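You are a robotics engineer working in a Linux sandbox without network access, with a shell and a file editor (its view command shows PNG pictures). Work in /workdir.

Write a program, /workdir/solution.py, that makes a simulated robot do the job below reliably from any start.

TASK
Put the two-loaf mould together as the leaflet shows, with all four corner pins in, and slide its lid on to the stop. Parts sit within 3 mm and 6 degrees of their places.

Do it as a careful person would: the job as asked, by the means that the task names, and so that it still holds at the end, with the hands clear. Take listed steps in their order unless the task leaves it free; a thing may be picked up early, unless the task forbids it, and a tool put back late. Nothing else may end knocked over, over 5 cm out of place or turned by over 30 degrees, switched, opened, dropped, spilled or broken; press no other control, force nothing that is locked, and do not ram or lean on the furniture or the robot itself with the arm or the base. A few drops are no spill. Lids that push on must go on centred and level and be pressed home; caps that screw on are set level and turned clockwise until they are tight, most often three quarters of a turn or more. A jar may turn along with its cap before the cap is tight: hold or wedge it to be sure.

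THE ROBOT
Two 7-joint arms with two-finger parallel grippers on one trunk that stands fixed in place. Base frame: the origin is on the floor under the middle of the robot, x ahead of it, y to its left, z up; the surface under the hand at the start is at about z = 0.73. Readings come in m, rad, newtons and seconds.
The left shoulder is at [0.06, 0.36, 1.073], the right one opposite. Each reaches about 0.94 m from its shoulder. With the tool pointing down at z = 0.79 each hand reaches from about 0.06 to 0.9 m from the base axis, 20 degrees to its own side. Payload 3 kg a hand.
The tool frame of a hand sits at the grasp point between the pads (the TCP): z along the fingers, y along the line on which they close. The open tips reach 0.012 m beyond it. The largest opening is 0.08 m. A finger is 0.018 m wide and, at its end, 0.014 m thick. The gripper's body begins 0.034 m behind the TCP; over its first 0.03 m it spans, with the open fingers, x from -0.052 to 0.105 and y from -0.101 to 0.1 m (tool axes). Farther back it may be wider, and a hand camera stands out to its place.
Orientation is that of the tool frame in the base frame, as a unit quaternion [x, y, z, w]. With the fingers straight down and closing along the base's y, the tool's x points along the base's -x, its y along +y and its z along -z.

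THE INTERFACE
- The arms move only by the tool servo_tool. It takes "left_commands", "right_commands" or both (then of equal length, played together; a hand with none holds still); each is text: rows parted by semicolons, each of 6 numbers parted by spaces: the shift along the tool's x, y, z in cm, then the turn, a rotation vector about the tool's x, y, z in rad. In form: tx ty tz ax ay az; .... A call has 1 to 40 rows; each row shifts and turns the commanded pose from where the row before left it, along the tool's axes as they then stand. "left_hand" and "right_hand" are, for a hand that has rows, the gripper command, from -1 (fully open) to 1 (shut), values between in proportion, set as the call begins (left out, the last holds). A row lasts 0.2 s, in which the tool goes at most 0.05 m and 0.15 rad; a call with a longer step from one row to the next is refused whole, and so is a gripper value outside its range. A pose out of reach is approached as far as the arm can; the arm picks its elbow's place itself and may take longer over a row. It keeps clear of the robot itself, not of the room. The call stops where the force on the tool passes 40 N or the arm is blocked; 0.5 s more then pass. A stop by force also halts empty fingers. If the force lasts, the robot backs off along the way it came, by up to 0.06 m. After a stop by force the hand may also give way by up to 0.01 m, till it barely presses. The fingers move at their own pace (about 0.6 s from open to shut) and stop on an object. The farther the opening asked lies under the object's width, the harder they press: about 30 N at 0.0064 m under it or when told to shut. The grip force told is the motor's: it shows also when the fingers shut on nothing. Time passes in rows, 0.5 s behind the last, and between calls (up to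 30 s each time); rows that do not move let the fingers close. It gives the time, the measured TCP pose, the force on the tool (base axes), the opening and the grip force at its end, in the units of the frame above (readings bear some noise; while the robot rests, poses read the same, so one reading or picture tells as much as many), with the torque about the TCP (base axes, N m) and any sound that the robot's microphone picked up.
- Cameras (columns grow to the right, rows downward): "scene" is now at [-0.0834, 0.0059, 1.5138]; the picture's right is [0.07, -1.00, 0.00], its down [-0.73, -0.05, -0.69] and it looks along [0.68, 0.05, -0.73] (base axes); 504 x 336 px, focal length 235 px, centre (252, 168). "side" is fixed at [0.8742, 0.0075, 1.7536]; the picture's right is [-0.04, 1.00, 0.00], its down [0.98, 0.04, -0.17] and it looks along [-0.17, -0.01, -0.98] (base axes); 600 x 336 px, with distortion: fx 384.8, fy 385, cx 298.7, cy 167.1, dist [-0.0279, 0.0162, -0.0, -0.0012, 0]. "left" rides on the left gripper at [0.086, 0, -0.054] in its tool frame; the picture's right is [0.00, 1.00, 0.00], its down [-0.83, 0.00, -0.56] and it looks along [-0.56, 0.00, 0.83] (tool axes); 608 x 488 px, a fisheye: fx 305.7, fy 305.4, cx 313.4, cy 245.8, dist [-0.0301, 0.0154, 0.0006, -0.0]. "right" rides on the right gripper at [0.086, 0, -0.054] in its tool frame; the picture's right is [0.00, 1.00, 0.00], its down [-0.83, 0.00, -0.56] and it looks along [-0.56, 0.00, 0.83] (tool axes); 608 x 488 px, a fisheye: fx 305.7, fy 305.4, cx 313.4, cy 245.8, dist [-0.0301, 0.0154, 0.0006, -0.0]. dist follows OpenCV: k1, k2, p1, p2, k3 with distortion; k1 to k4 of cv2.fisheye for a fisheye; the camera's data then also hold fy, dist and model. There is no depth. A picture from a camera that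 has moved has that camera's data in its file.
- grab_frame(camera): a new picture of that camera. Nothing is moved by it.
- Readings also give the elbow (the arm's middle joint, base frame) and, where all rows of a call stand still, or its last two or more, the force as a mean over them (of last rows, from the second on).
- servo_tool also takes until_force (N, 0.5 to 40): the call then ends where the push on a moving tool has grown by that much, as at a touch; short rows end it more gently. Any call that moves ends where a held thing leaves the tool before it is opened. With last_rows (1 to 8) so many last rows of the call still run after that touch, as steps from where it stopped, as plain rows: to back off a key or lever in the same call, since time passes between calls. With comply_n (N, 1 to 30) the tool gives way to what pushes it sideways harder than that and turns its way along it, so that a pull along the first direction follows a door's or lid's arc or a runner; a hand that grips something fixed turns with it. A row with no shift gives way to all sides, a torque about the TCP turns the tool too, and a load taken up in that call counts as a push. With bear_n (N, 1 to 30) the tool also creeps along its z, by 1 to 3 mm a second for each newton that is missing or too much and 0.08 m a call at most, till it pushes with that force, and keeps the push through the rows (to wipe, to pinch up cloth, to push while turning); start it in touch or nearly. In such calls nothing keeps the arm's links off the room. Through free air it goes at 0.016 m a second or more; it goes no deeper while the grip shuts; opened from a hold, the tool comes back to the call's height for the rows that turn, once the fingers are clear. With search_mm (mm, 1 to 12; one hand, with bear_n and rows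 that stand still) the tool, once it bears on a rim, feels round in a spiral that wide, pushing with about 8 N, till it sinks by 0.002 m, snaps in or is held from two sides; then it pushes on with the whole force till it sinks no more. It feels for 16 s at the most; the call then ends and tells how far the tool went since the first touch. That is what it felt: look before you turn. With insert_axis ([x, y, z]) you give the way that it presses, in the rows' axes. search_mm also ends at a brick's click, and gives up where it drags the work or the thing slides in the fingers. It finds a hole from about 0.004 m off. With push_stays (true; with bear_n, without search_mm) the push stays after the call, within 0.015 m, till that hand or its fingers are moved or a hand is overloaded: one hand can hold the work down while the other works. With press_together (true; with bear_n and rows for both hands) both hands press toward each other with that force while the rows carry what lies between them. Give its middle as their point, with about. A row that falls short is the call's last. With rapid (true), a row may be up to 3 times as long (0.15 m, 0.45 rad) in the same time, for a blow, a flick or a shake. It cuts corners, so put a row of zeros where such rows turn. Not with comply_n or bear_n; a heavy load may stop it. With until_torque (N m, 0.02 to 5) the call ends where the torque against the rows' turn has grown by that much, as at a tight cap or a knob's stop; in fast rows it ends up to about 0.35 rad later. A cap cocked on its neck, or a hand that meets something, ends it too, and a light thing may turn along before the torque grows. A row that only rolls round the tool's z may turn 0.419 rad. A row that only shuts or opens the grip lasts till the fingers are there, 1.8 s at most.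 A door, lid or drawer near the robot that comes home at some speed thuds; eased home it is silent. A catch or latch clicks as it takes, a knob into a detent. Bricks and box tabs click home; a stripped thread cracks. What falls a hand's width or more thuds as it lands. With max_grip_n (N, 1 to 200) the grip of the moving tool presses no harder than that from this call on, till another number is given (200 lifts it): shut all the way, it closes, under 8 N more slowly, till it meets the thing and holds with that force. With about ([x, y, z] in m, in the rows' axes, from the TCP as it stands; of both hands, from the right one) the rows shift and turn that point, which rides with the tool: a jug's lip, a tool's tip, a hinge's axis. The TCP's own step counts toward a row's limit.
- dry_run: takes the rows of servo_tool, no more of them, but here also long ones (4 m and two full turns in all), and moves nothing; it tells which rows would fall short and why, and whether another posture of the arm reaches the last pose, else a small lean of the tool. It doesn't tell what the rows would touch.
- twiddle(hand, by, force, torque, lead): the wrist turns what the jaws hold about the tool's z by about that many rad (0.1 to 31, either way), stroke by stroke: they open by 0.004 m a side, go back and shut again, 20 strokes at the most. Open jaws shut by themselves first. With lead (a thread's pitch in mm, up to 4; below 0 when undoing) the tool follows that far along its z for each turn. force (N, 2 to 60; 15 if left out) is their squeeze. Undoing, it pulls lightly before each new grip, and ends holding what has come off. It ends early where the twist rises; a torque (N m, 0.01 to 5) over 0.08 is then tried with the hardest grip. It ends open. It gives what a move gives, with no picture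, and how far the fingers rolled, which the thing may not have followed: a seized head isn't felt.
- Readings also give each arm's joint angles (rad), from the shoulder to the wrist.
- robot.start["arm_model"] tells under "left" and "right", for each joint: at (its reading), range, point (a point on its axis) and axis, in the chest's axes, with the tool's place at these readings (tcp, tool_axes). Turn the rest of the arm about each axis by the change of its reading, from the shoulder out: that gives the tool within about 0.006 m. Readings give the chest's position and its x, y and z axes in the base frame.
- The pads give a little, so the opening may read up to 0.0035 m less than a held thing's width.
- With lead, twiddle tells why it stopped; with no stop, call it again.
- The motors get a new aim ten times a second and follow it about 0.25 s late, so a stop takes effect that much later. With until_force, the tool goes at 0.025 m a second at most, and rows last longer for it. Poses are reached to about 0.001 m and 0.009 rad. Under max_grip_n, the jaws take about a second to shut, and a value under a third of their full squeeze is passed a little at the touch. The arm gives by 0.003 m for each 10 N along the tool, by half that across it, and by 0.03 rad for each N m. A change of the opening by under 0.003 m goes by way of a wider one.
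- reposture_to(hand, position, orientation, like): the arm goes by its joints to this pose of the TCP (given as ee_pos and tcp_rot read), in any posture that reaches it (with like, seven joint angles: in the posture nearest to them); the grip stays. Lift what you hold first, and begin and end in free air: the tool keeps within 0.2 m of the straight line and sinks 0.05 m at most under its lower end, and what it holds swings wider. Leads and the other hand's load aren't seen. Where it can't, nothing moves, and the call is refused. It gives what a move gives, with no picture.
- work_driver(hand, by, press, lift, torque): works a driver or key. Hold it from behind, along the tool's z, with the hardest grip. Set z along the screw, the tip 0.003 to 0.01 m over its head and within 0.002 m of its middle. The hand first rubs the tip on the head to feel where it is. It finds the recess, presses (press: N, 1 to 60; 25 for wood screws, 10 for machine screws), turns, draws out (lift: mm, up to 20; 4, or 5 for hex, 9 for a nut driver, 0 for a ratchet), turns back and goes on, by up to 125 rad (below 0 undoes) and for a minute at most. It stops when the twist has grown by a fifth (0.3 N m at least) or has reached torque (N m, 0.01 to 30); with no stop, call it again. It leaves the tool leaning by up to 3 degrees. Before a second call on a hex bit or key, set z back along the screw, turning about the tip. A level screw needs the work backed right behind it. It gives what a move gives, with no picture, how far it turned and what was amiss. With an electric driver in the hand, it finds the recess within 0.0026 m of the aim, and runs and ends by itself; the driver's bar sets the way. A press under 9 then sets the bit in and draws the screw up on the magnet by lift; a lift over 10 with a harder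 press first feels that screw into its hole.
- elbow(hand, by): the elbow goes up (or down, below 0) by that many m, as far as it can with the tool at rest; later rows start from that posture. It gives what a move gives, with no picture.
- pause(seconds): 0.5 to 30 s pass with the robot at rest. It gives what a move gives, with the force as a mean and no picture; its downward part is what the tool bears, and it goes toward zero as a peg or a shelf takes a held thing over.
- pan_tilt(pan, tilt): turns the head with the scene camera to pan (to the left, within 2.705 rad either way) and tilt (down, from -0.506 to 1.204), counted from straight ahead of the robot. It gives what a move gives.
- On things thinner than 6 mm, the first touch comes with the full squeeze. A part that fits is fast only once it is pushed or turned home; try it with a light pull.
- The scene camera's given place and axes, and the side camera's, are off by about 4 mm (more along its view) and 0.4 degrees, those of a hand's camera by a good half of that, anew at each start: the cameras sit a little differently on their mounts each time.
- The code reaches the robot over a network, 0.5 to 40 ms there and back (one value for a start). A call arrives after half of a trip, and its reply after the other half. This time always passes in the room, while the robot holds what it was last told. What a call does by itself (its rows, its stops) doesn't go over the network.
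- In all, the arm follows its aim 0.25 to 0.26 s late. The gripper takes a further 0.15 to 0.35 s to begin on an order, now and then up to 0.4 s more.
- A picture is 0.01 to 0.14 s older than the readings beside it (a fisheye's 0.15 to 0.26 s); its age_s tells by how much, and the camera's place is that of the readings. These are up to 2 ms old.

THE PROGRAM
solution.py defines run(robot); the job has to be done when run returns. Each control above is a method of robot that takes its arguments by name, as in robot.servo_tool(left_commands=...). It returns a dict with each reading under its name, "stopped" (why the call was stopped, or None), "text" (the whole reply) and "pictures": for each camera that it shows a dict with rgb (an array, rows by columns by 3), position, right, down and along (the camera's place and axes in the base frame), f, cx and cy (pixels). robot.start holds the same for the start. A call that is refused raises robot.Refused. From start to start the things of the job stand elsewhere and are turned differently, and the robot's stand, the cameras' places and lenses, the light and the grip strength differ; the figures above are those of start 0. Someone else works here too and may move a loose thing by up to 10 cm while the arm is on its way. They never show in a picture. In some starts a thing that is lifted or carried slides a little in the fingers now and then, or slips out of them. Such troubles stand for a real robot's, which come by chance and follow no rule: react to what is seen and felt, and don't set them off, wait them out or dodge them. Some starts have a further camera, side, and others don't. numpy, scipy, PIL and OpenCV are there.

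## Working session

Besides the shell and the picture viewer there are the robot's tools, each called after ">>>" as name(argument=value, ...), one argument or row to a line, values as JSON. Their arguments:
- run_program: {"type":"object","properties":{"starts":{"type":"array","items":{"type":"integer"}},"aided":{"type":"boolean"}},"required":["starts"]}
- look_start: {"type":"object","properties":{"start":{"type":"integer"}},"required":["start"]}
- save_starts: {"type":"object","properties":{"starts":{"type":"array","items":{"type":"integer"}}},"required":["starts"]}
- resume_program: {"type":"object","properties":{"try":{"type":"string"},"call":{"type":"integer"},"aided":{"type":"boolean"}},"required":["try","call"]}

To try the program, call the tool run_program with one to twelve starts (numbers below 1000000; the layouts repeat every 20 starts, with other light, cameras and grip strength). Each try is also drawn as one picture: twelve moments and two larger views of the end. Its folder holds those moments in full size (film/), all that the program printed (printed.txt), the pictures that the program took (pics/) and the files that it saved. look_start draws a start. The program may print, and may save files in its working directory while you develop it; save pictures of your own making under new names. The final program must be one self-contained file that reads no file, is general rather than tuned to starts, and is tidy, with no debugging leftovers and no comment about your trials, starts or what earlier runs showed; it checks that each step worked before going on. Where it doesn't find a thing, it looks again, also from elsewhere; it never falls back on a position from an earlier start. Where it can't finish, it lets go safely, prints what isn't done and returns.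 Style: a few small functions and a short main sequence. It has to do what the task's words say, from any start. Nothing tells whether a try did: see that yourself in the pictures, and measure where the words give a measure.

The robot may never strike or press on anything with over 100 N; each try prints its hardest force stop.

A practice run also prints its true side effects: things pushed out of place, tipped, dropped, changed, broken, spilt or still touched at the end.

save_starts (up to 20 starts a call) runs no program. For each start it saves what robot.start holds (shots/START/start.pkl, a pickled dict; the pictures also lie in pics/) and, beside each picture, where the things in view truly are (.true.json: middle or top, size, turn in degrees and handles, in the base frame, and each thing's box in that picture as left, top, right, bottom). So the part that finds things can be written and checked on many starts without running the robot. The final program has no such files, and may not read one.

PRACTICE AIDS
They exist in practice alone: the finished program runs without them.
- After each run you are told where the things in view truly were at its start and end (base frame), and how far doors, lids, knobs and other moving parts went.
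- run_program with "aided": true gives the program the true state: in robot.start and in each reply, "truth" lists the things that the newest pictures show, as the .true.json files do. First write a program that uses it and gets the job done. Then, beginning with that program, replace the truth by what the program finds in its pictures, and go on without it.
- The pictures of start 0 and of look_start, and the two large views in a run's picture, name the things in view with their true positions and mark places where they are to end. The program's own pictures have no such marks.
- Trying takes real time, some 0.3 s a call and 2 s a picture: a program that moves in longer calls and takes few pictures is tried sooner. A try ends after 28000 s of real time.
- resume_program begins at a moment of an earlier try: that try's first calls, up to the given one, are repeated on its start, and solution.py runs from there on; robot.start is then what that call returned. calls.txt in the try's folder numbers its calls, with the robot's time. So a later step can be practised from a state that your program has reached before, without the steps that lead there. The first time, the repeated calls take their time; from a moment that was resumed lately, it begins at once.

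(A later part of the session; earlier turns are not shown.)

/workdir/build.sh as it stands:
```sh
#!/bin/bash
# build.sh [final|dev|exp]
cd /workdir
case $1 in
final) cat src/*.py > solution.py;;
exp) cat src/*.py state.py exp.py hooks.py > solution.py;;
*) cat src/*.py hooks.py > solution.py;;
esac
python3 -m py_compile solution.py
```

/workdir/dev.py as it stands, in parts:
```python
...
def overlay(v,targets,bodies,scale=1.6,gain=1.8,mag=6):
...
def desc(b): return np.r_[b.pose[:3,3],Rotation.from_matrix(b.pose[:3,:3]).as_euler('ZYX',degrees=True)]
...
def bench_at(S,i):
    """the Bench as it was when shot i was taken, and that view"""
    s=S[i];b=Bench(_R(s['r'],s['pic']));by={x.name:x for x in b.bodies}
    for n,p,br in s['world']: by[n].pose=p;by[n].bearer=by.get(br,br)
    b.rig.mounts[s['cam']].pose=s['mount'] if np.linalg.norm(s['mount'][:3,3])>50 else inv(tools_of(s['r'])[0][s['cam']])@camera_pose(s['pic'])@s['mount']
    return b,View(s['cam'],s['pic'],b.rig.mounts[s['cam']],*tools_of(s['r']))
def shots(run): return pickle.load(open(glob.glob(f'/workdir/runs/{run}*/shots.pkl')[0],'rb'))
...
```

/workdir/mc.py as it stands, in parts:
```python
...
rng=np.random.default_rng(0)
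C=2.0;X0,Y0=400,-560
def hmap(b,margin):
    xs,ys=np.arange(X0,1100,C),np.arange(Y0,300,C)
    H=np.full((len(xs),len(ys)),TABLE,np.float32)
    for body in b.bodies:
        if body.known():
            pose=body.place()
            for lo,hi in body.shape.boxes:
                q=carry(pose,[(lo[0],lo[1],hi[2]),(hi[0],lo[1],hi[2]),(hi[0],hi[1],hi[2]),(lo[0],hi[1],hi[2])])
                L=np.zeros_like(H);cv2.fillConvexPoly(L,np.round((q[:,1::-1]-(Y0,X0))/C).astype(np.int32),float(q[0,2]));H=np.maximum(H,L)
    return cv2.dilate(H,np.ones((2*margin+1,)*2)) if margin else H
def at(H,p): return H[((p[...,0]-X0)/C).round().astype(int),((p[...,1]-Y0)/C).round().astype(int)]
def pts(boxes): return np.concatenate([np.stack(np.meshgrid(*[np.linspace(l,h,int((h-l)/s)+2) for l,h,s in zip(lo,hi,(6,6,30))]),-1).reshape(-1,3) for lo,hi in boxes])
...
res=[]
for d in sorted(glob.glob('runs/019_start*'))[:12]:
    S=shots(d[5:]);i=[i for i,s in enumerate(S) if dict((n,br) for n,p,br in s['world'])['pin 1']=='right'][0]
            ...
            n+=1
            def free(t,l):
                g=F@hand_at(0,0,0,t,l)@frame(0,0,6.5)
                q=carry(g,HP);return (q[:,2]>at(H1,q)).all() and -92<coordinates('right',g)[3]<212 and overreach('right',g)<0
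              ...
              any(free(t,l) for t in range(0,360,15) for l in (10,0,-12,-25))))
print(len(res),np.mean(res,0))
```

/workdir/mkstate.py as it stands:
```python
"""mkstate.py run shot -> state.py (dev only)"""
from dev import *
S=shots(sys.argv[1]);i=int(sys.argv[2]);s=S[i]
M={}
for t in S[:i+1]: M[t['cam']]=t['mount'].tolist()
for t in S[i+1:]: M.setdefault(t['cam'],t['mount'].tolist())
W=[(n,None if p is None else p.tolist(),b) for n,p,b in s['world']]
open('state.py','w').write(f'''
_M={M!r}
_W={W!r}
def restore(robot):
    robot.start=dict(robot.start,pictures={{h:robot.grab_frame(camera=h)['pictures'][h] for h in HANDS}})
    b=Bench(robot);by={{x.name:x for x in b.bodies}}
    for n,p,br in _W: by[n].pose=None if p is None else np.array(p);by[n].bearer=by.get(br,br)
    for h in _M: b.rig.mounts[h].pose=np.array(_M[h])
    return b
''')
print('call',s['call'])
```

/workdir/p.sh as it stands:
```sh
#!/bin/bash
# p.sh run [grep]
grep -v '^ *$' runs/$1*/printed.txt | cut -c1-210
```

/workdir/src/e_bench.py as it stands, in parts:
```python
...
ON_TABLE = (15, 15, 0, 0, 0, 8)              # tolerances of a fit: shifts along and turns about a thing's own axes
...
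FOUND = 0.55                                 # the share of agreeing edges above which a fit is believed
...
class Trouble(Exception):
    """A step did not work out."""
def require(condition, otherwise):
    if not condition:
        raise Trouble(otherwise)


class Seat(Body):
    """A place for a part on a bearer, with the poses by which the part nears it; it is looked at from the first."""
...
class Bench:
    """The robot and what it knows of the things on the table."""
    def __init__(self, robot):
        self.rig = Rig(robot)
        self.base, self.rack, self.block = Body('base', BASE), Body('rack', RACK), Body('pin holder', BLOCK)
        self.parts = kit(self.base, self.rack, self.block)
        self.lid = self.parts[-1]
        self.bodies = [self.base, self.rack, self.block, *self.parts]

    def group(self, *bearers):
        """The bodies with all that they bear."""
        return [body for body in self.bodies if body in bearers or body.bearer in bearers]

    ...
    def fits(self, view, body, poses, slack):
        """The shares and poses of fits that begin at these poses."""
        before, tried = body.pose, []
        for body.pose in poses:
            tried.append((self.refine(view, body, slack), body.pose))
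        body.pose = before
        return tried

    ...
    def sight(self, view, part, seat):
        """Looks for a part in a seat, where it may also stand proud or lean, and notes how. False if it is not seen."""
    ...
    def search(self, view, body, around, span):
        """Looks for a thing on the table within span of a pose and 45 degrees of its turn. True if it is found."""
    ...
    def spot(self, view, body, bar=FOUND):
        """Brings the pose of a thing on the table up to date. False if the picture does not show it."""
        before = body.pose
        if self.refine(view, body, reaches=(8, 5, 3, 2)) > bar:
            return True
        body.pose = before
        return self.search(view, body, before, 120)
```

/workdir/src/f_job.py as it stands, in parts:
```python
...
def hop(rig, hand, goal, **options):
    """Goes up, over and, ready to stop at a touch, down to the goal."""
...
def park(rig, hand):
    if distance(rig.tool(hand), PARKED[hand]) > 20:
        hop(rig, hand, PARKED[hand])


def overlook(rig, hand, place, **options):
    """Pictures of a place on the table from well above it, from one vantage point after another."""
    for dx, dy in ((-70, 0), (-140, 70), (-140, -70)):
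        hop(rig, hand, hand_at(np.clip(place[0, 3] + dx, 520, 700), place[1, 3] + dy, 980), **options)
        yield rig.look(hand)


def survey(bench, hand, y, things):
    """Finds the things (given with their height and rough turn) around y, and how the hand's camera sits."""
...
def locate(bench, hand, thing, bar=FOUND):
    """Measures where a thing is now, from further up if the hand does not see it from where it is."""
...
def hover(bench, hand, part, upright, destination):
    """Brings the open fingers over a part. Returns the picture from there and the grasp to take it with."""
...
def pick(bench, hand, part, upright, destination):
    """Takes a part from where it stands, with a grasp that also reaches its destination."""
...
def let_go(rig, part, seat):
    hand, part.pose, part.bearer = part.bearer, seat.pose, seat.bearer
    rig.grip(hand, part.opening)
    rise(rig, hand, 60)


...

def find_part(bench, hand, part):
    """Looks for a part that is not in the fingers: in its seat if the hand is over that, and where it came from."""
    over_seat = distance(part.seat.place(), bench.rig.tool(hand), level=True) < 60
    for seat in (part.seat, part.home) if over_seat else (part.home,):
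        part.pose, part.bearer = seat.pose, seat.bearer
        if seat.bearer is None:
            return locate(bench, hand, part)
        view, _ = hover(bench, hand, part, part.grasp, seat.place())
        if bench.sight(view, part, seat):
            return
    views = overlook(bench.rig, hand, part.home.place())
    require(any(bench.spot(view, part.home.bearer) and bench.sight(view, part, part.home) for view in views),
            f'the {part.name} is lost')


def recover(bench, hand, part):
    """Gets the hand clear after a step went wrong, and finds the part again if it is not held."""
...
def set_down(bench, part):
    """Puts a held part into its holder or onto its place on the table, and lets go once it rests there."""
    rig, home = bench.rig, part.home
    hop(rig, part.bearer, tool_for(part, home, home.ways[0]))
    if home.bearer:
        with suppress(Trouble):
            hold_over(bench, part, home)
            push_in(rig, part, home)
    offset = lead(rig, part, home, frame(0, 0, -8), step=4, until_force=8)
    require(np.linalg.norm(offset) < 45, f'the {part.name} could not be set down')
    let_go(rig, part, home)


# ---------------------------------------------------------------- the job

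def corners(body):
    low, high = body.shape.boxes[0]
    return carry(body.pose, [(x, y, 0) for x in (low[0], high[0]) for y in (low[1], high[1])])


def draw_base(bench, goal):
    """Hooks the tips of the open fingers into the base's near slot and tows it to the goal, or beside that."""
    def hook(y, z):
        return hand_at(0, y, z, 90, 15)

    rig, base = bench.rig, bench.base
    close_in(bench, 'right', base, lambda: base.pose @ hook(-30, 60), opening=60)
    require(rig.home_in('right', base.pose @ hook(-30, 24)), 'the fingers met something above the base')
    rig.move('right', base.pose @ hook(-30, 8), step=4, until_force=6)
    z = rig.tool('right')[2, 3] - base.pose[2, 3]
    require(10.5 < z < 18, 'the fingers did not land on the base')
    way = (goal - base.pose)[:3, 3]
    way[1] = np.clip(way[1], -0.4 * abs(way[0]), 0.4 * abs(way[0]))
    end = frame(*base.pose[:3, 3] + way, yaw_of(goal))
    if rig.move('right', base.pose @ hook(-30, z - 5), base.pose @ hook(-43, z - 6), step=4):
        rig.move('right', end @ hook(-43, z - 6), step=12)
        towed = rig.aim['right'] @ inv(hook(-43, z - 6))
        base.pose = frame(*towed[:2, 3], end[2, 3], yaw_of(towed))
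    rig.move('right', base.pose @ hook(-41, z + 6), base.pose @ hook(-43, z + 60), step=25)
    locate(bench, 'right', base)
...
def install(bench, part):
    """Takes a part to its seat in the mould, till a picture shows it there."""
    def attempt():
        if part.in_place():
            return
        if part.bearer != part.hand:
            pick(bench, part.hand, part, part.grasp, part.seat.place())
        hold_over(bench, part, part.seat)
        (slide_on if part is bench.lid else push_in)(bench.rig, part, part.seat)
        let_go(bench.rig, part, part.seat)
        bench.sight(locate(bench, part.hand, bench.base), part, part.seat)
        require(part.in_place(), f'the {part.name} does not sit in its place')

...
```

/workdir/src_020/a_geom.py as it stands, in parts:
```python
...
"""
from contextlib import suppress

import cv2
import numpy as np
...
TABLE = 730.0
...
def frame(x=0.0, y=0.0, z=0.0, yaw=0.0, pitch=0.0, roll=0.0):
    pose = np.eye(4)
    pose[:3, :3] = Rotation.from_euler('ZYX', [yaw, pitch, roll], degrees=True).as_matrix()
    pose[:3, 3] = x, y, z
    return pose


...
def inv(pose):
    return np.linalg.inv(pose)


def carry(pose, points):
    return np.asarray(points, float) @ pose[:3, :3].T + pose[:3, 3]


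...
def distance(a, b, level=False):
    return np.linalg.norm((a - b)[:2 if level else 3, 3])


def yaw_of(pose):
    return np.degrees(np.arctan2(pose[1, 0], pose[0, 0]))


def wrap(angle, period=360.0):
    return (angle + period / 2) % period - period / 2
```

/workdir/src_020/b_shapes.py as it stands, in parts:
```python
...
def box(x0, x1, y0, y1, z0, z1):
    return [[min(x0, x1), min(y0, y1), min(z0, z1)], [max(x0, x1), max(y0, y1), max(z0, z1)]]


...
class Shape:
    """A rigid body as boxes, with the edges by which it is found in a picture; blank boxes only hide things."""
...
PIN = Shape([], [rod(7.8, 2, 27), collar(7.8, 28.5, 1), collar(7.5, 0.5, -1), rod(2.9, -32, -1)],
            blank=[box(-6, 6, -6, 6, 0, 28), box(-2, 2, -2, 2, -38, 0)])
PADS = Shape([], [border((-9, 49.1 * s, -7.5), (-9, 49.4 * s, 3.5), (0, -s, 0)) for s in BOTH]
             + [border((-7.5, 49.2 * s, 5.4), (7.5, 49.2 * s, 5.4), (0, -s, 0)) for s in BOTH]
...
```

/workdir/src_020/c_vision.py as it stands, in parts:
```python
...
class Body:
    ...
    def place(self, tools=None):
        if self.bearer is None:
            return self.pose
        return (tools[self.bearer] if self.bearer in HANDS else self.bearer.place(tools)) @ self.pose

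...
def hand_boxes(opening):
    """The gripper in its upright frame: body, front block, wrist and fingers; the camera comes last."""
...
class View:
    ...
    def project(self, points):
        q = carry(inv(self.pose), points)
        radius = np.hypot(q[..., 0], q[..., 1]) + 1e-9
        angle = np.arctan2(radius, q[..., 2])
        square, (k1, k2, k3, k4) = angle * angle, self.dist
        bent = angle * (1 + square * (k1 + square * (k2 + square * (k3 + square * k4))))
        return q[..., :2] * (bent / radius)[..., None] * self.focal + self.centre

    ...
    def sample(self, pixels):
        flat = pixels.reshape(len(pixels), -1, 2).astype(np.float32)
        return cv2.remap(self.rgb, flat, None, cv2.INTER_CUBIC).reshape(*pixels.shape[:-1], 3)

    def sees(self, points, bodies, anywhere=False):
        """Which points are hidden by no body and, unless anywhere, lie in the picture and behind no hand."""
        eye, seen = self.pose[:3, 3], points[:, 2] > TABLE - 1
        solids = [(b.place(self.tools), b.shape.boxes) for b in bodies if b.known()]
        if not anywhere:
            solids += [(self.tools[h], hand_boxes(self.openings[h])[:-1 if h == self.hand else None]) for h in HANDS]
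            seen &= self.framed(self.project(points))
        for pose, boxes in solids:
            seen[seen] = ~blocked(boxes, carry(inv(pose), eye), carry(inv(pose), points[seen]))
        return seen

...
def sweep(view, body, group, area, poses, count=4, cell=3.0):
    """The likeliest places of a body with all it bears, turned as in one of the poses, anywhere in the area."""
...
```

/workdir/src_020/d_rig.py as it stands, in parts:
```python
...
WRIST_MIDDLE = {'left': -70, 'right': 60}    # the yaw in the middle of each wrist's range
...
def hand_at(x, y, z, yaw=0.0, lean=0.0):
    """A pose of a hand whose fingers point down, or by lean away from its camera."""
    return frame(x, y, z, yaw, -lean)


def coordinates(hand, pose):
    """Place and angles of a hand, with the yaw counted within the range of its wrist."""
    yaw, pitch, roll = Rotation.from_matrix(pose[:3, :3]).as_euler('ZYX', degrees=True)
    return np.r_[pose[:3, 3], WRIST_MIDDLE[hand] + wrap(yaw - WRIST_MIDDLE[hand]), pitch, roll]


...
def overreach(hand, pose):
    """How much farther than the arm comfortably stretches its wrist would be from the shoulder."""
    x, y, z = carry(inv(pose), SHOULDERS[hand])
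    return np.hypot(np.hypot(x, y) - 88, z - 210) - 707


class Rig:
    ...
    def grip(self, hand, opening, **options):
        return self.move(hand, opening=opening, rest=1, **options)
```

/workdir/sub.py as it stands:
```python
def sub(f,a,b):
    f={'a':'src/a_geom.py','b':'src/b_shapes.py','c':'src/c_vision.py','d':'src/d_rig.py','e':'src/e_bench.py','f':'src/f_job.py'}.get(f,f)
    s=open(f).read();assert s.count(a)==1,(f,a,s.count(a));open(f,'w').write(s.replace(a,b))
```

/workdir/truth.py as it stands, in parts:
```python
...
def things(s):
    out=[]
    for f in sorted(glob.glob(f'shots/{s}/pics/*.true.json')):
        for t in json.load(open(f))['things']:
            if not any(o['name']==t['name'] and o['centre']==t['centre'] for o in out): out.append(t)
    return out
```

```bash
cd /workdir && sed -i "s/runs\/019_start\*'))\[:12\]:/runs\/020_start*'))[:12]:/" mc.py && time python3 mc.py
```

```text
Traceback (most recent call last):
  File "/workdir/mc.py", line 38, in <module>
    any(free(t,10) or free(180+t,-25) for t in T),any(free(t,10) or free(180+t,-25) for t in T2),
    ~~~^^^^^^^^^^^^^^^^^^^^^^^^^^^^^^^^^^^^^^^^^^
  File "/workdir/mc.py", line 38, in <genexpr>
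    any(free(t,10) or free(180+t,-25) for t in T),any(free(t,10) or free(180+t,-25) for t in T2),
                      ~~~~^^^^^^^^^^^
  File "/workdir/mc.py", line 35, in free
    q=carry(g,HP);return (q[:,2]>at(H1,q)).all() and -92<coordinates('right',g)[3]<212 and overreach('right',g)<0
                                 ~~^^^^^^
  File "/workdir/mc.py", line 15, in at
    def at(H,p): return H[((p[...,0]-X0)/C).round().astype(int),((p[...,1]-Y0)/C).round().astype(int)]
                        ~^^^^^^^^^^^^^^^^^^^^^^^^^^^^^^^^^^^^^^^^^^^^^^^^^^^^^^^^^^^^^^^^^^^^^^^^^^^^^
IndexError: index 350 is out of bounds for axis 0 with size 350

real	0m7.361s
user	0m6.584s
sys	0m0.944s
```

```bash
cd /workdir && sed -i "s/np.arange(X0,1100,C),np.arange(Y0,300,C)/np.arange(X0,1300,C),np.arange(Y0,400,C)/; s/X0,Y0=400,-560/X0,Y0=300,-660/" mc.py && time python3 mc.py
```

```text
576 [0.03 0.07 0.09 0.08 0.11 0.45 0.57 0.76]
real	0m23.744s
user	0m21.626s
sys	0m2.217s
```

```bash
cd /workdir && for d in runs/01[6-9]_* runs/020_*; do awk -v d=${d:5} '/^== install|^== make_room/{p=$3" "$4} /!SLID/{if (!(p in s)) print d, p, $0; s[p]=1} /left the tool/{print d, p, "OUT", $1, $5,$6,$7, substr($0, index($0,"stopped"), 18)} /did not come|slipped out/{print d,p,$0}' $d/printed.txt; done | cut -c1-130
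```

```text
016_start0 pin 4   !TROUBLE the pin 4 did not come along
016_start15 near side   !SLID near side [ 0.07  0.22 -0.29 -0.01  5.11 -0.24]
016_start2   OUT #17 -98.5 802.4 7.5 stopped in row 5 (
016_start2     !TROUBLE the lid did not come along
016_start2 pin 3   !SLID pin 3 [ -0.81  -0.01 -16.14   0.01   0.    -0.  ]
016_start2 lid  OUT #273 -175.4 911.1 179.4 stopped in row 8 (
016_start9 pin 2   !TROUBLE the pin 2 did not come along
016_start9 pin 4   !TROUBLE the pin 4 did not come along
017_start18 pin 4   !SLID pin 4 [  1.12  -0.33 -15.79  -0.07  -0.01  -0.  ]
017_start2 left end OUT #86 175.0 876.5 -193.2 stopped in row 3 (
017_start22 pin 4   !TROUBLE the pin 4 did not come along
017_start26 right end   !SLID right end [ 1.07 -0.09 -3.25  0.   -0.    0.36]
017_start29 left end   !SLID left end [  0.15  -0.08 -27.43  -0.12  -0.     0.07]
018_start21 lid    !SLID lid [2.75 0.12 0.73 0.06 0.13 0.1 ]
018_start27 right end   !SLID right end [ -1.17   0.06 -28.     0.05   0.01  -0.01]
018_start27 lid  OUT #265 -132.1 910.3 180.2 stopped in row 7 (
018_start32 right end   !SLID right end [ 0.8   0.15 -3.04  0.02 -0.01  0.04]
018_start33 near side   !SLID near side [-0.03 -0.05  2.65  0.    0.   -0.  ]
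018_start34   OUT #18 85.6 911.0 2.1 stopped in row 7 (
018_start34 divider  OUT #238 27.4 910.5 -0.5 stopped in row 7 (
019_start28 far side   !SLID far side [ 0.3  -0.15 -3.92  0.01 -0.03  0.16]
019_start33 right end   !SLID right end [-0.89  0.09 -3.06 -0.02  0.   -0.27]
019_start33 pin 2 OUT #189 -290.9 837.6 0.1 stopped in row 5 (
019_start33 pin 2   !TROUBLE the pin 2 did not come along
019_start33 lid  OUT #297 -146.6 910.7 181.1 stopped in row 8 (
019_start34 far side   !SLID far side [ 0.19  0.01 -3.55  0.01 -0.   -0.07]
019_start34 right end OUT #114 74.5 908.5 -175.3 stopped in row 6 (
019_start34 lid  OUT #263 -107.4 912.1 180.0 stopped in row 7 (
019_start36 pin 1 OUT #135 -63.5 908.5 54.9 stopped in row 11 
019_start37 near side   !SLID near side [-0.24  0.21 -4.13 -0.01  0.01 -0.01]
019_start37 pin 3   !TROUBLE the pin 3 did not come along
019_start37 pin 4 OUT #214 -277.6 909.8 27.3 stopped in row 8 (
019_start37 divider    !SLID divider [ -0.1    0.05 -25.07   0.05  -0.    -0.1 ]
019_start40 far side   !SLID far side [ 0.34  0.11 -2.95 -0.   -0.01 -0.28]
019_start42 left end   !SLID left end [ -0.14   0.   -20.01  -0.11  -0.01   0.11]
020_start48 far side   !SLID far side [-1.89 -0.05 -3.7  -0.01 -0.02  0.04]
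020_start48 pin 1 OUT #146 -290.3 854.1 21.3 stopped in row 8 (
020_start48 pin 1   !TROUBLE the pin 1 did not come along
020_start49 pin 1 OUT #159 -299.5 884.3 11.6 stopped in row 10 
020_start49 pin 1   !TROUBLE the pin 1 did not come along
020_start52   OUT #34 -40.5 777.4 0.8 stopped in row 10 
020_start52     !TROUBLE the lid slipped out
020_start52 far side   !SLID far side [-3.3  -0.01  0.89  0.01 -0.45  0.16]
020_start52 pin 3 OUT #234 -161.0 908.6 90.5 stopped in row 14 
```

```bash
cd /workdir && python3 - <<'E'
s=open('mc.py').read()
a=s.index('            def free(t,l)');b=s.index('print(len(res)')
s=s[:a]+'''            def free(t,l,x=0,P=HP):
                g=F@hand_at(x,0,0,t,l)@frame(0,0,6.5)
                q=carry(g,P);return (q[:,2]>at(H1,q)).all() and -92<coordinates('right',g)[3]<212 and overreach('right',g)<0
            T=(0,15,-15,30,-30);T2=T+(45,-45);L=(0,12,-12,-25)
            st=any(free(t,0) for t in T)
            a0=any(free(t+u,0) for t in T for u in (0,180))
            a=a0 or any(free(t+u,l) for t in T for u in (0,180) for l in L)
            a45=a or any(free(t+u,l) for t in T2 for u in (0,180) for l in L)
            sh=any(free(t+u,0,x,HS) for t in T2 for u in (0,180) for x in (30,45))
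            ln=any(free(t+u,0,20,HW) for t in (0,12,-12) for u in (90,-90))
            a045=any(free(t+u,0) for t in T2 for u in (0,180))
            res.append((st,a0,a,a045,a45,a045 or sh,a045 or ln,a045 or sh or ln,a45 or sh or ln))
'''+s[b:]
s=s.replace('res=[]','HW=hand_boxes(80);HW[3:5,0,2]=-10;HW=pts(HW);HS=hand_boxes(16);HS[3:5,0,2]=-10;HS=pts(HS)\nres=[]')
open('mc2.py','w').write(s)
E
time python3 mc2.py
```

```text
Still running in the background as job /tmp/bash_jobs.1000/0e65adf08b39 (pid 7941).
```

```bash
cd /workdir && kill -- -$(cat /tmp/bash_jobs.1000/0e65adf08b39/pid); cat mc2.py | sed -n 15,60p
```

```text
def at(H,p): return H[((p[...,0]-X0)/C).round().astype(int),((p[...,1]-Y0)/C).round().astype(int)]
def pts(boxes): return np.concatenate([np.stack(np.meshgrid(*[np.linspace(l,h,int((h-l)/s)+2) for l,h,s in zip(lo,hi,(6,6,30))]),-1).reshape(-1,3) for lo,hi in boxes])
HB=hand_boxes(24);HB[3:5,0,2]=-10;HP=pts(HB)
HW=hand_boxes(80);HW[3:5,0,2]=-10;HW=pts(HW);HS=hand_boxes(16);HS[3:5,0,2]=-10;HS=pts(HS)
res=[]
for d in sorted(glob.glob('runs/020_start*'))[:12]:
    S=shots(d[5:]);i=[i for i,s in enumerate(S) if dict((n,br) for n,p,br in s['world'])['pin 1']=='right'][0]
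    for k in range(4):
        b,v=bench_at(S,i);pins=b.parts[4:8]
        for j,p in enumerate(pins): s=p.seat if j<k else p.home;p.pose,p.bearer=s.pose,s.bearer
        pins[k].pose=pins[k].bearer=None
        H0,H1=hmap(b,0),hmap(b,1)
        a,e=pins[k].home.place()[:2,3],pins[k].seat.place()[:2,3];n=0
        while n<12:
            c=a+(e-a)/np.linalg.norm(e-a)*rng.uniform(0,150)+rng.normal(0,40,2);yaw=rng.uniform(-180,180)
            if c[0]<560 or c[1]<-378: continue
            F=frame(*c,0,yaw);z=at(H0,F[:3,3]);F[2,3]=z+7.8
            if z>750 or at(H0,carry(F,[(x,y,0) for x in (-14,0,14) for y in (-7,0,7)])).max()>z+1 or at(H0,carry(F,[(x,0,0) for x in (20,30,40,54)])).max()>z+5: continue
            n+=1
            def free(t,l,x=0,P=HP):
                g=F@hand_at(x,0,0,t,l)@frame(0,0,6.5)
                q=carry(g,P);return (q[:,2]>at(H1,q)).all() and -92<coordinates('right',g)[3]<212 and overreach('right',g)<0
            T=(0,15,-15,30,-30);T2=T+(45,-45);L=(0,12,-12,-25)
            st=any(free(t,0) for t in T)
            a0=any(free(t+u,0) for t in T for u in (0,180))
            a=a0 or any(free(t+u,l) for t in T for u in (0,180) for l in L)
            a45=a or any(free(t+u,l) for t in T2 for u in (0,180) for l in L)
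            sh=any(free(t+u,0,x,HS) for t in T2 for u in (0,180) for x in (30,45))
            ln=any(free(t+u,0,20,HW) for t in (0,12,-12) for u in (90,-90))
            a045=any(free(t+u,0) for t in T2 for u in (0,180))
            res.append((st,a0,a,a045,a45,a045 or sh,a045 or ln,a045 or sh or ln,a45 or sh or ln))
print(len(res),np.mean(res,0))
```

```bash
cd /workdir && sed -i 's/^        a,e=pins/        A,e=pins/; s/c=a+(e-a)\/np.linalg.norm(e-a)/c=A+(e-A)\/np.linalg.norm(e-A)/' mc2.py && time timeout 200 python3 mc2.py
```

```text
576 [0.31 0.41 0.45 0.52 0.57 0.72 0.66 0.78 0.8 ]
real	0m20.217s
user	0m17.595s
sys	0m2.669s
```

```bash
cd /workdir && cp -r src src_021pre && python3 - <<'E'
from sub import sub
sub('b','''PADS = Shape(''','''LAID = frame(14, 0, 0, 90, 0, -90)      # a pin on its side, from the middle of its head: z up, x toward the shank
LYING_PIN = Shape([], [PIN.edges @ LAID[:3, :3].T + np.outer([1, 0, 0, 0, 0], LAID[:3, 3])],
                  blank=[box(-14, 14, -6, 6, -6, 6), box(14, 52, -2, 2, -2, 2)])
PADS = Shape(''')
sub('c','''    def sees(self, points, bodies, anywhere=False):''','''    def brass(self, points):
        """Which points have the colour of the pins."""
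        colours = self.sample(self.project(points))
        return colours[..., :2].min(-1) - colours[..., 2] > 0.13 * (colours.sum(-1) + 30)

    def sees(self, points, bodies, anywhere=False):''')
sub('e','''        return self.search(view, body, before, 120)
''','''        return self.search(view, body, before, 120)

    def relief(self, points, but, margin=0):
        """How high the table and the things on it, but one, reach at the places of the points."""
        heights = np.full(points.shape[:-1], TABLE)
        for body in set(self.bodies) - {but}:
            pose = body.place()
            places = carry(inv(pose), points)[..., :2]
            for low, high in body.shape.boxes:
                over = ((places > low[:2] - margin) & (places < high[:2] + margin)).all(-1)
                heights = np.maximum(heights, over * (pose[2, 3] + high[2]))
        return heights

    def glimpse(self, view, pin):
        """Looks for a lying pin by its colour, on the table and on the things. True if it is found."""
        cells = np.stack(np.broadcast_arrays(*np.mgrid[550:920:2, -385:250:2], TABLE), -1)
        cells[..., 2] = self.relief(cells, pin) + 7.8
        brass = view.brass(cells)
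        brass[brass] = view.sees(cells[brass], self.bodies)
        head = cells.reshape(-1, 3)[cv2.GaussianBlur(np.float32(brass), (0, 0), 4).argmax()]
        axis = np.outer(range(-12, 50), (1, 0, 0))
        poses = [frame(*head, yaw) for yaw in range(0, 360, 4)]
        poses.sort(key=lambda pose: -view.brass(carry(pose, axis)).sum())
        share, pose = max(self.fits(view, pin, poses[:4], ON_TABLE), key=lambda entry: entry[0])
        if share > FOUND:
            pin.pose = pose
        return share > FOUND

    def has_room(self, part, goal):
        """Whether the hand, opened for the part, can get to this upright pose without touching another thing."""
        underside = carry(goal, [(x, y, low[2]) for low, high in hand_boxes(part.opening)
                                 for x in np.linspace(low[0], high[0], 12) for y in np.linspace(low[1], high[1], 36)])
        return (overreach(part.hand, goal) < 0 and abs(wrap(yaw_of(goal) - WRIST_MIDDLE[part.hand])) < 150
                and (underside[:, 2] + 1 > self.relief(underside, part, margin=2)).all())
''')
sub('f','''def find_part(bench, hand, part):
    """Looks for a part that is not in the fingers: in its seat if the hand is over that, and where it came from."""
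''','''def find_upright(bench, hand, part):
    """Looks for a part in its seat if the hand is over that, and where it came from. False if it is in neither."""
''')
sub('f','''            return locate(bench, hand, part)
        view, _ = hover(bench, hand, part, part.grasp, seat.place())
        if bench.sight(view, part, seat):
            return
    views = overlook(bench.rig, hand, part.home.place())
    require(any(bench.spot(view, part.home.bearer) and bench.sight(view, part, part.home) for view in views),
            f'the {part.name} is lost')
''','''            return bool(locate(bench, hand, part))
        view, _ = hover(bench, hand, part, part.grasp, seat.place())
        if bench.sight(view, part, seat):
            return True
    views = overlook(bench.rig, hand, part.home.place())
    return any(bench.spot(view, part.home.bearer) and bench.sight(view, part, part.home) for view in views)


def find_lying(bench, pin):
    """Looks around the pin holder and the mould for a pin that lies on its side. False if none is seen."""
    pin.shape, pin.pose, pin.bearer = LYING_PIN, None, None
    pin.home = Seat(bench.block, frame(-70, 0, 52.6, 180), frame(0, 0, 60), frame(0, 0, 15))
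    views = (view for body in (bench.block, bench.base) for view in overlook(bench.rig, pin.hand, body.pose))
    return any(bench.glimpse(view, pin) for view in views)
''')
sub('f','''    find_part(bench, hand, part)


def persist''','''    found = part.shape is not LYING_PIN and find_upright(bench, hand, part)
    require(found or part.shape in (PIN, LYING_PIN) and find_lying(bench, part), f'the {part.name} is lost')


def persist''')
sub('f','''    let_go(rig, part, home)


''','''    let_go(rig, part, home)


def pick_lying(bench, pin):
    """Takes a lying pin by its head or its shank, wherever the hand has room; it turns into line as the fingers shut."""
    for turn, (x, width), side in product((0, 15, -15, 30, -30, 45, -45), ((0, 15.6), (36, 5.8), (46, 5.8)), (0, 180)):
        pin.width, pin.opening, grasp = width, width + 8 + 0.4 * abs(turn), frame(x, 0, 5, side + turn)
        if bench.has_room(pin, pin.pose @ grasp):
            pick(bench, pin.hand, pin, grasp, pin.pose)
            pin.pose = inv(frame(x, 0, 5, side))
            return
    raise Trouble(f'the {pin.name} lies where the hand cannot take it')


def stand_up(bench, pin):
    """Lays a fallen pin on the holder, takes it anew by its head and, with the hand level, stands it in the holder."""
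    if pin.bearer != pin.hand:
        pick_lying(bench, pin)
    set_down(bench, pin)
    require(find_lying(bench, pin) and distance(pin.pose, pin.home.place()) < 18, f'the {pin.name} rolled away')
    pin.width, pin.opening = 15.6, 32
    pick(bench, pin.hand, pin, hand_at(0, 0, 6, 0, 10), pin.pose)
    hop(bench.rig, pin.hand, frame(*bench.rig.aim[pin.hand][:3, 3], -70))
    pin.shape, pin.pose, pin.home = PIN, pin.pose @ LAID, bench.first_hole
    set_down(bench, pin)
    require(find_upright(bench, pin.hand, pin), f'the {pin.name} does not stand in the holder')


''')
sub('f','''        if part.bearer != part.hand:
            pick(bench, part.hand''','''        if part.shape is LYING_PIN:
            stand_up(bench, part)
        if part.bearer != part.hand:
            pick(bench, part.hand''')
sub('e','''        self.lid = self.parts[-1]
''','''        self.lid, self.first_hole = self.parts[-1], self.parts[4].home
''')
sub('a','from contextlib import suppress\n','from contextlib import suppress\nfrom itertools import product\n')
E
cat > g.py <<'E'
from dev import *
ims=[]
for run,ii,k in (('020_start52',(31,32,33,34,35),6),('019_start36',(18,19,20,21,22),4)):
    S=shots(run)
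    for i in ii:
        if i>=len(S): continue
        b,v=bench_at(S,i);p=b.parts[k];p.shape,p.pose,p.bearer=LYING_PIN,None,None
        t=time.time();ok=b.glimpse(v,p)
        print(run,i,ok,ok and desc(p),ok and carry(p.pose,(18,0,0)),round(time.time()-t,2))
        if ok:
            ims.append(overlay(v,[p],b.bodies,scale=1,gain=1.3))
            for turn, (x, width), side in product((0, 15, -15, 30, -30, 45, -45), ((0, 15.6), (36, 5.8), (46, 5.8)), (0, 180)):
                p.opening=width + 8 + 0.4 * abs(turn)
                if b.has_room(p,p.pose@frame(x,0,5,side+turn)): print('   free',turn,x,side,round(time.time()-t,2));break
E
python3 g.py
```

```text
020_start52 31 True [ 724.2  -273.66  737.8  -130.34    0.      0.  ] [ 712.55 -287.38  737.8 ] 0.38
   free 0 36 180 0.44
020_start52 32 False False False 0.48
020_start52 33 True [ 701.77 -304.45  737.8    55.36    0.      0.  ] [ 712.   -289.64  737.8 ] 0.3
   free -15 0 0 0.39
020_start52 34 True [ 702.08 -304.95  737.8    57.65    0.      0.  ] [ 711.71 -289.75  737.8 ] 0.47
   free -15 0 0 0.6
020_start52 35 True [ 701.5  -304.28  737.8    55.28    0.      0.  ] [ 711.75 -289.49  737.8 ] 0.35
   free -15 0 0 0.49
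019_start36 18 False False False 0.33
019_start36 19 True [ 741.02 -149.35  748.8  -104.7     0.      0.  ] [ 736.45 -166.77  748.8 ] 0.42
   free 30 36 0 0.59
019_start36 20 True [ 741.12 -150.27  748.8  -103.08    0.      0.  ] [ 737.04 -167.81  748.8 ] 0.32
   free 15 46 0 0.43
019_start36 21 True [ 741.54 -150.28  748.8  -102.92    0.      0.  ] [ 737.51 -167.83  748.8 ] 0.57
   free 15 46 0 0.76
019_start36 22 True [ 742.09 -149.92  748.8  -104.36    0.      0.  ] [ 737.63 -167.35  748.8 ] 0.61
   free 15 46 0 0.8
```

```bash
cd /workdir && python3 - <<'E'
from sub import sub
sub('e','''        poses = [frame(*head, yaw) for yaw in range(0, 360, 4)]
        poses.sort(key=lambda pose: -view.brass(carry(pose, axis)).sum())
        share, pose = max(self.fits(view, pin, poses[:4], ON_TABLE), key=lambda entry: entry[0])
        if share > FOUND:
            pin.pose = pose
        return share > FOUND
''','''        poses = [frame(*head, yaw) for yaw in range(0, 360, 3)]
        return self.adopt(view, pin, [pose for pose in poses if view.brass(carry(pose, axis)).mean() > 0.75])
''')
sub('e','''        places = sweep(view, body, self.group(body), area, turns)
        share, pose = max(self.fits(view, body, places, ON_TABLE), key=lambda entry: entry[0])
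        if share > FOUND:
            body.pose = pose
        return share > FOUND
''','''        return self.adopt(view, body, sweep(view, body, self.group(body), area, turns))
''')
sub('e','''    def search(self, view, body, around, span):''','''    def adopt(self, view, body, poses):
        """Gives a thing on the table the best of the fits that begin at these poses. False if none is good."""
        share, pose = max(self.fits(view, body, poses, ON_TABLE), key=lambda entry: entry[0], default=(0, None))
        if share > FOUND:
            body.pose = pose
        return share > FOUND

    def search(self, view, body, around, span):''')
E
python3 g.py; python3 mkstate.py 020_start52 35; cat > exp.py <<'E'

def run(robot):
    b=restore(robot);p=b.parts[6]
    for q in b.parts:
        for s in (q.seat,q.home):
            if s.pose is not None and q.bearer is s.bearer and np.allclose(q.pose,s.pose): q.pose=s.pose
    try:
        require(find_lying(b,p),'lost')
        install(b,p)
    except Trouble as t: print('Stopped',t)
E
./build.sh exp
```

```text
020_start52 31 False False False 0.14
020_start52 32 False False False 0.13
020_start52 33 True [ 701.75 -304.45  737.8    55.29    0.      0.  ] [ 712.   -289.66  737.8 ] 0.21
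   free -15 0 0 0.31
020_start52 34 True [ 702.08 -304.95  737.8    57.65    0.      0.  ] [ 711.71 -289.75  737.8 ] 0.3
   free -15 0 0 0.39
020_start52 35 True [ 701.51 -304.28  737.8    55.27    0.      0.  ] [ 711.77 -289.48  737.8 ] 0.26
   free -15 0 0 0.35
019_start36 18 False False False 0.47
019_start36 19 True [ 741.02 -149.34  748.8  -104.68    0.      0.  ] [ 736.46 -166.75  748.8 ] 0.38
   free 30 36 0 0.55
019_start36 20 True [ 741.1  -150.28  748.8  -103.06    0.      0.  ] [ 737.04 -167.81  748.8 ] 0.26
   free 15 46 0 0.35
019_start36 21 True [ 741.56 -150.28  748.8  -102.94    0.      0.  ] [ 737.53 -167.82  748.8 ] 0.3
   free 15 46 0 0.39
019_start36 22 True [ 742.11 -149.71  748.8  -104.09    0.      0.  ] [ 737.73 -167.17  748.8 ] 0.25
   free 15 46 0 0.36
call 252
```

>>> resume_program(
  try="020_start52",
  call=252,
  aided=true,
)

```text
start 52: the program ran to its end; ended at 467 s after 31 calls; force stops 0; side effects: none; picture: runs/021_start52/film.png
truly, at the start (base frame, m): black mould base middle [0.811, -0.075, 0.738], turned -94.0 degrees; black sliding lid middle [0.658, -0.075, 0.747], turned -95.0 degrees; long mould side middle [0.81, 0.218, 0.776], turned 6.0 degrees; short mould end middle [0.723, 0.139, 0.775], turned 6.0 degrees; long mould side middle [0.805, 0.262, 0.776], turned 6.0 degrees; short mould end middle [0.91, 0.158, 0.775], turned 6.0 degrees; copper divider middle [0.816, 0.157, 0.769], turned 6.0 degrees; brass corner pin middle [0.756, -0.279, 0.771], turned -100.0 degrees; brass corner pin middle [0.8, -0.286, 0.771], turned -100.0 degrees; brass corner pin middle [0.845, -0.294, 0.771], turned -100.0 degrees; brass corner pin middle [0.889, -0.301, 0.771], turned -100.0 degrees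; red press bar middle [0.75, 0.338, 0.76], turned 0.0 degrees; grey clamp plate middle [0.75, 0.406, 0.76], turned 0.0 degrees; slotted holder middle [0.811, 0.202, 0.745], turned 6.0 degrees; white nozzle middle [0.657, 0.48, 0.75], turned -90.0 degrees; ribbed drying board middle [0.75, 0.44, 0.742], turned -90.0 degrees
truly, at the end (base frame, m): black mould base middle [0.633, -0.046, 0.738], turned -90.0 degrees; black sliding lid middle [0.758, -0.043, 0.747], turned -90.0 degrees; long mould side middle [0.672, -0.045, 0.776], turned 90.0 degrees; short mould end middle [0.633, 0.068, 0.775], turned 180.0 degrees; long mould side middle [0.594, -0.045, 0.776], turned -90.0 degrees; short mould end middle [0.634, -0.225, 0.742], turned 0.0 degrees; copper divider middle [0.815, 0.158, 0.769], turned 5.0 degrees; brass corner pin middle [0.667, 0.072, 0.77], turned 4.0 degrees; brass corner pin middle [0.599, 0.072, 0.77], turned 0.0 degrees; brass corner pin middle [0.664, -0.11, 0.754], turned 6.0 degrees; brass corner pin middle [0.889, -0.301, 0.771], turned -100.0 degrees; pin holder middle [0.823, -0.29, 0.752], turned -10.0 degrees; white nozzle middle [0.657, 0.48, 0.75], turned -90.0 degrees; white nozzle middle [0.657, 0.535, 0.75], turned -90.0 degrees; grey clamp plate middle [0.75, 0.406, 0.76], turned 0.0 degrees; red press bar middle [0.75, 0.338, 0.76], turned 0.0 degrees
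```

```bash
cd /workdir && ./p.sh 021_start52 | cut -c1-200 | head -80
```

```text
  #3 t431/593 r [697.8 -291.9 980.5 -0.3 0.1 -0.0] e[-2.2 -0.2 0.5|-0.3 0.1 -0.0] F[-0.5 -0.9 -0.5] T[0.05 0.00 0.03] w32.0 g0 
  shot 0 right #5
    refine pin 3 0.73 [ 1.4  -1.69  0.    0.    0.    3.63] -> [ 661.61 -149.51   96.63]
    refine pin 3 0.73 [ 1.27 -1.77  0.    0.    0.    0.71] -> [ 661.63 -149.55   96.71]
== install pin 3
  #6 t435/598 l [470.9 400.8 990.1 0.0 -0.1 -0.2] e[0.9 0.8 0.1|0.0 -0.1 -0.2] F[-0.3 0.1 -0.3] T[0.00 0.02 0.00] w19.8 g0 
  !TROUBLE the pin 3 lies where the hand cannot take it
== recover pin 3
  #7 t436/599 r [698.0 -291.4 980.5 -0.3 0.1 0.1] e[0.2 0.5 0.0|0.0 0.0 0.1] F[-0.3 0.5 0.0] T[-0.01 0.01 -0.01] w32.0 g0 
  #8 t437/600 r [697.9 -292.3 1019.4 -0.3 0.1 0.1] e[0.1 -0.4 -1.1|0.0 0.0 0.1] F[0.0 -0.1 0.5] T[0.01 -0.02 0.01] w32.0 g0 
  #9 t440/602 r [700.4 -293.0 979.8 0.2 0.2 0.1] e[0.4 -1.3 -0.2|0.2 0.2 0.1] F[0.5 0.3 0.5] T[-0.01 0.00 -0.01] w32.0 g0 
  shot 1 right #11
    refine pin 3 0.68 [1.21 0.49 0.   0.   0.   0.48] -> [ 661.39 -149.85   96.48]
    refine pin 3 0.68 [ 1.22  0.41  0.    0.    0.   -2.44] -> [ 661.4  -149.86   96.56]
  !TROUBLE the pin 3 lies where the hand cannot take it
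== recover pin 3
  #12 t442/607 r [700.3 -293.0 979.9 0.2 0.2 0.1] e[0.3 -1.3 -0.1|0.2 0.2 0.1] F[-0.1 -0.1 -0.5] T[0.01 0.04 0.00] w32.0 g0 
  #13 t444/608 r [699.5 -293.3 1020.8 0.2 0.2 0.1] e[-0.5 -1.6 0.8|0.2 0.2 0.1] F[-0.3 -0.1 0.3] T[-0.02 0.01 -0.02] w32.0 g0 
  #14 t446/611 r [700.8 -291.6 980.8 0.2 -0.1 -0.2] e[0.8 0.1 0.8|0.2 -0.1 -0.2] F[1.2 -0.7 0.8] T[0.00 0.03 -0.02] w32.0 g0 
  shot 2 right #16
    refine pin 3 0.68 [ 0.98 -1.42  0.    0.    0.    3.61] -> [ 661.37 -149.95   96.61]
    refine pin 3 0.64 [ 0.89 -1.48  0.    0.    0.    0.65] -> [ 661.38 -149.96   96.65]
  !TROUBLE the pin 3 lies where the hand cannot take it
== recover pin 3
  #17 t449/614 r [700.7 -291.6 980.8 0.2 -0.1 -0.2] e[0.7 0.1 0.8|0.2 -0.1 -0.2] F[-1.6 -0.2 0.3] T[0.00 -0.02 0.02] w32.0 g0 
  #18 t450/615 r [700.2 -290.7 1020.6 0.2 -0.1 -0.2] e[0.2 1.0 0.6|0.2 -0.1 -0.2] F[1.1 -0.8 0.2] T[0.03 0.01 -0.02] w32.0 g0 
  #19 t452/617 r [700.1 -291.8 980.1 -0.3 -0.1 -0.2] e[0.1 -0.1 0.1|-0.3 -0.1 -0.2] F[0.4 0.0 1.0] T[-0.02 -0.04 -0.01] w32.0 g0 
  shot 3 right #21
    refine pin 3 0.59 [1.19 0.29 0.   0.   0.   0.86] -> [ 661.59 -149.84   96.86]
    refine pin 3 0.59 [ 1.2   0.22  0.    0.    0.   -2.12] -> [ 661.59 -149.85   96.88]
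  !TROUBLE the pin 3 lies where the hand cannot take it
== recover pin 3
  #22 t455/621 r [700.0 -291.8 980.0 -0.3 -0.1 -0.2] e[0.0 -0.1 0.0|-0.3 -0.1 -0.2] F[-0.4 0.4 0.1] T[-0.01 -0.01 -0.01] w32.0 g0 
  #23 t457/622 r [700.7 -292.2 1019.4 -0.3 -0.1 -0.2] e[0.7 -0.5 -0.6|-0.3 -0.1 -0.2] F[0.7 -0.1 0.9] T[0.01 -0.01 0.03] w32.0 g0 
  #24 t459/623 r [701.2 -290.2 980.8 -0.3 0.0 0.3] e[1.2 1.5 0.8|-0.3 0.0 0.3] F[0.0 -0.2 0.4] T[-0.01 0.00 -0.01] w32.0 g0 
  shot 4 right #26
    refine pin 3 0.64 [1.98 0.33 0.   0.   0.   3.22] -> [ 661.57 -149.04   96.22]
    refine pin 3 0.68 [2.07 0.23 0.   0.   0.   0.25] -> [ 661.55 -148.96   96.25]
    refine pin 3 0.68 [ 2.05  0.12  0.    0.    0.   -2.71] -> [ 661.56 -148.99   96.29]
  !TROUBLE the pin 3 lies where the hand cannot take it
== recover pin 3
  #27 t462/627 r [701.1 -290.2 980.8 -0.3 0.0 0.3] e[1.1 1.5 0.8|-0.3 0.0 0.3] F[-0.4 0.8 -0.5] T[0.00 0.03 -0.01] w32.0 g0 
  #28 t463/628 r [699.9 -291.0 1020.1 0.2 -0.0 0.2] e[-0.1 0.7 0.1|0.2 -0.0 0.2] F[0.1 -0.2 -0.3] T[0.00 -0.04 0.03] w32.0 g0 
  #29 t465/630 r [699.5 -292.3 979.3 -0.3 0.1 0.3] e[-0.5 -0.6 -0.7|-0.3 0.1 0.3] F[-0.8 0.1 -1.0] T[0.01 -0.02 -0.02] w32.0 g0 
  shot 5 right #31
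    refine pin 3 0.68 [1.52 0.28 0.   0.   0.   0.44] -> [ 661.56 -149.52   96.44]
    refine pin 3 0.68 [ 1.52  0.19  0.    0.    0.   -2.55] -> [ 661.58 -149.53   96.45]
  !TROUBLE the pin 3 lies where the hand cannot take it
Stopped the pin 3 lies where the hand cannot take it
```

View /workdir/runs/021_start52/film.png

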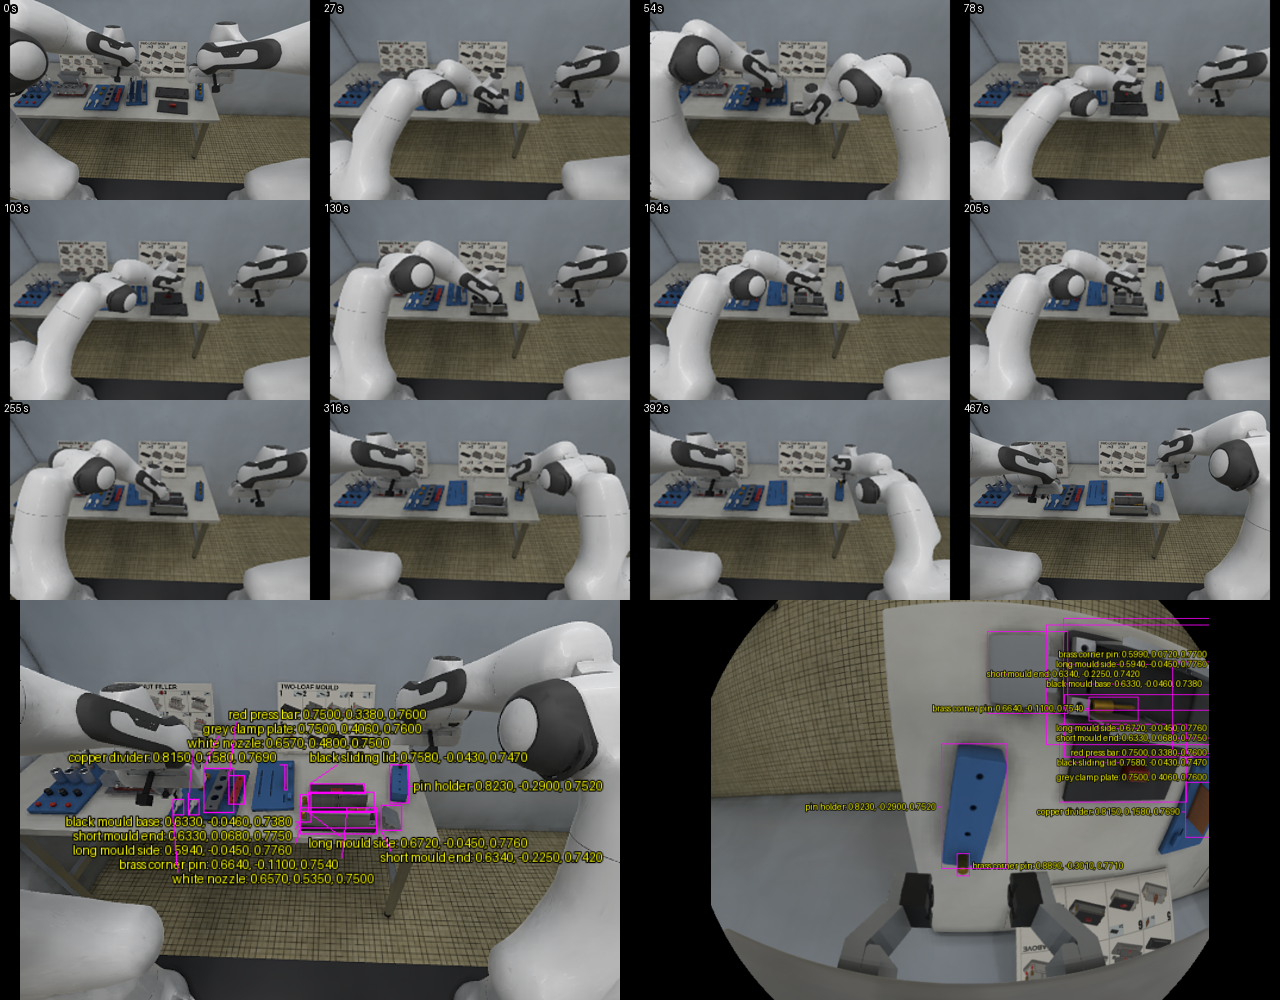

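```bash
cd /workdir; echo > state.py; cat > exp.py <<'E'

def run(robot):
    b=Bench(robot);rig=b.rig;p=b.parts[4];h='right'
    survey(b,h,-170,{b.base:(16,-90),b.lid:(8,-90),b.block:(0,0)})
    for x in [b.rack]: x.pose=frame(800,230,730)
    rng=np.random.default_rng(int(b.block.pose[0,3]))
    park(rig,'left')
    for k in range(3):
        try:
            pick(b,h,p,p.grasp,p.place())
            c=rig.aim[h][:3,3]
            hop(rig,h,frame(c[0]+rng.uniform(-40,60),c[1]+rng.uniform(45,70),860))
            rig.grip(h,32);print('RES dropped',k)
            recover(b,h,p)
            def attempt():
                if p.shape is LYING_PIN: stand_up(b,p)
            persist(attempt,lambda:recover(b,h,p));print('RES stands',k)
        except Trouble as t:
            print('RES Stopped',t);break
E
./build.sh exp
```

```text
(no output)
```

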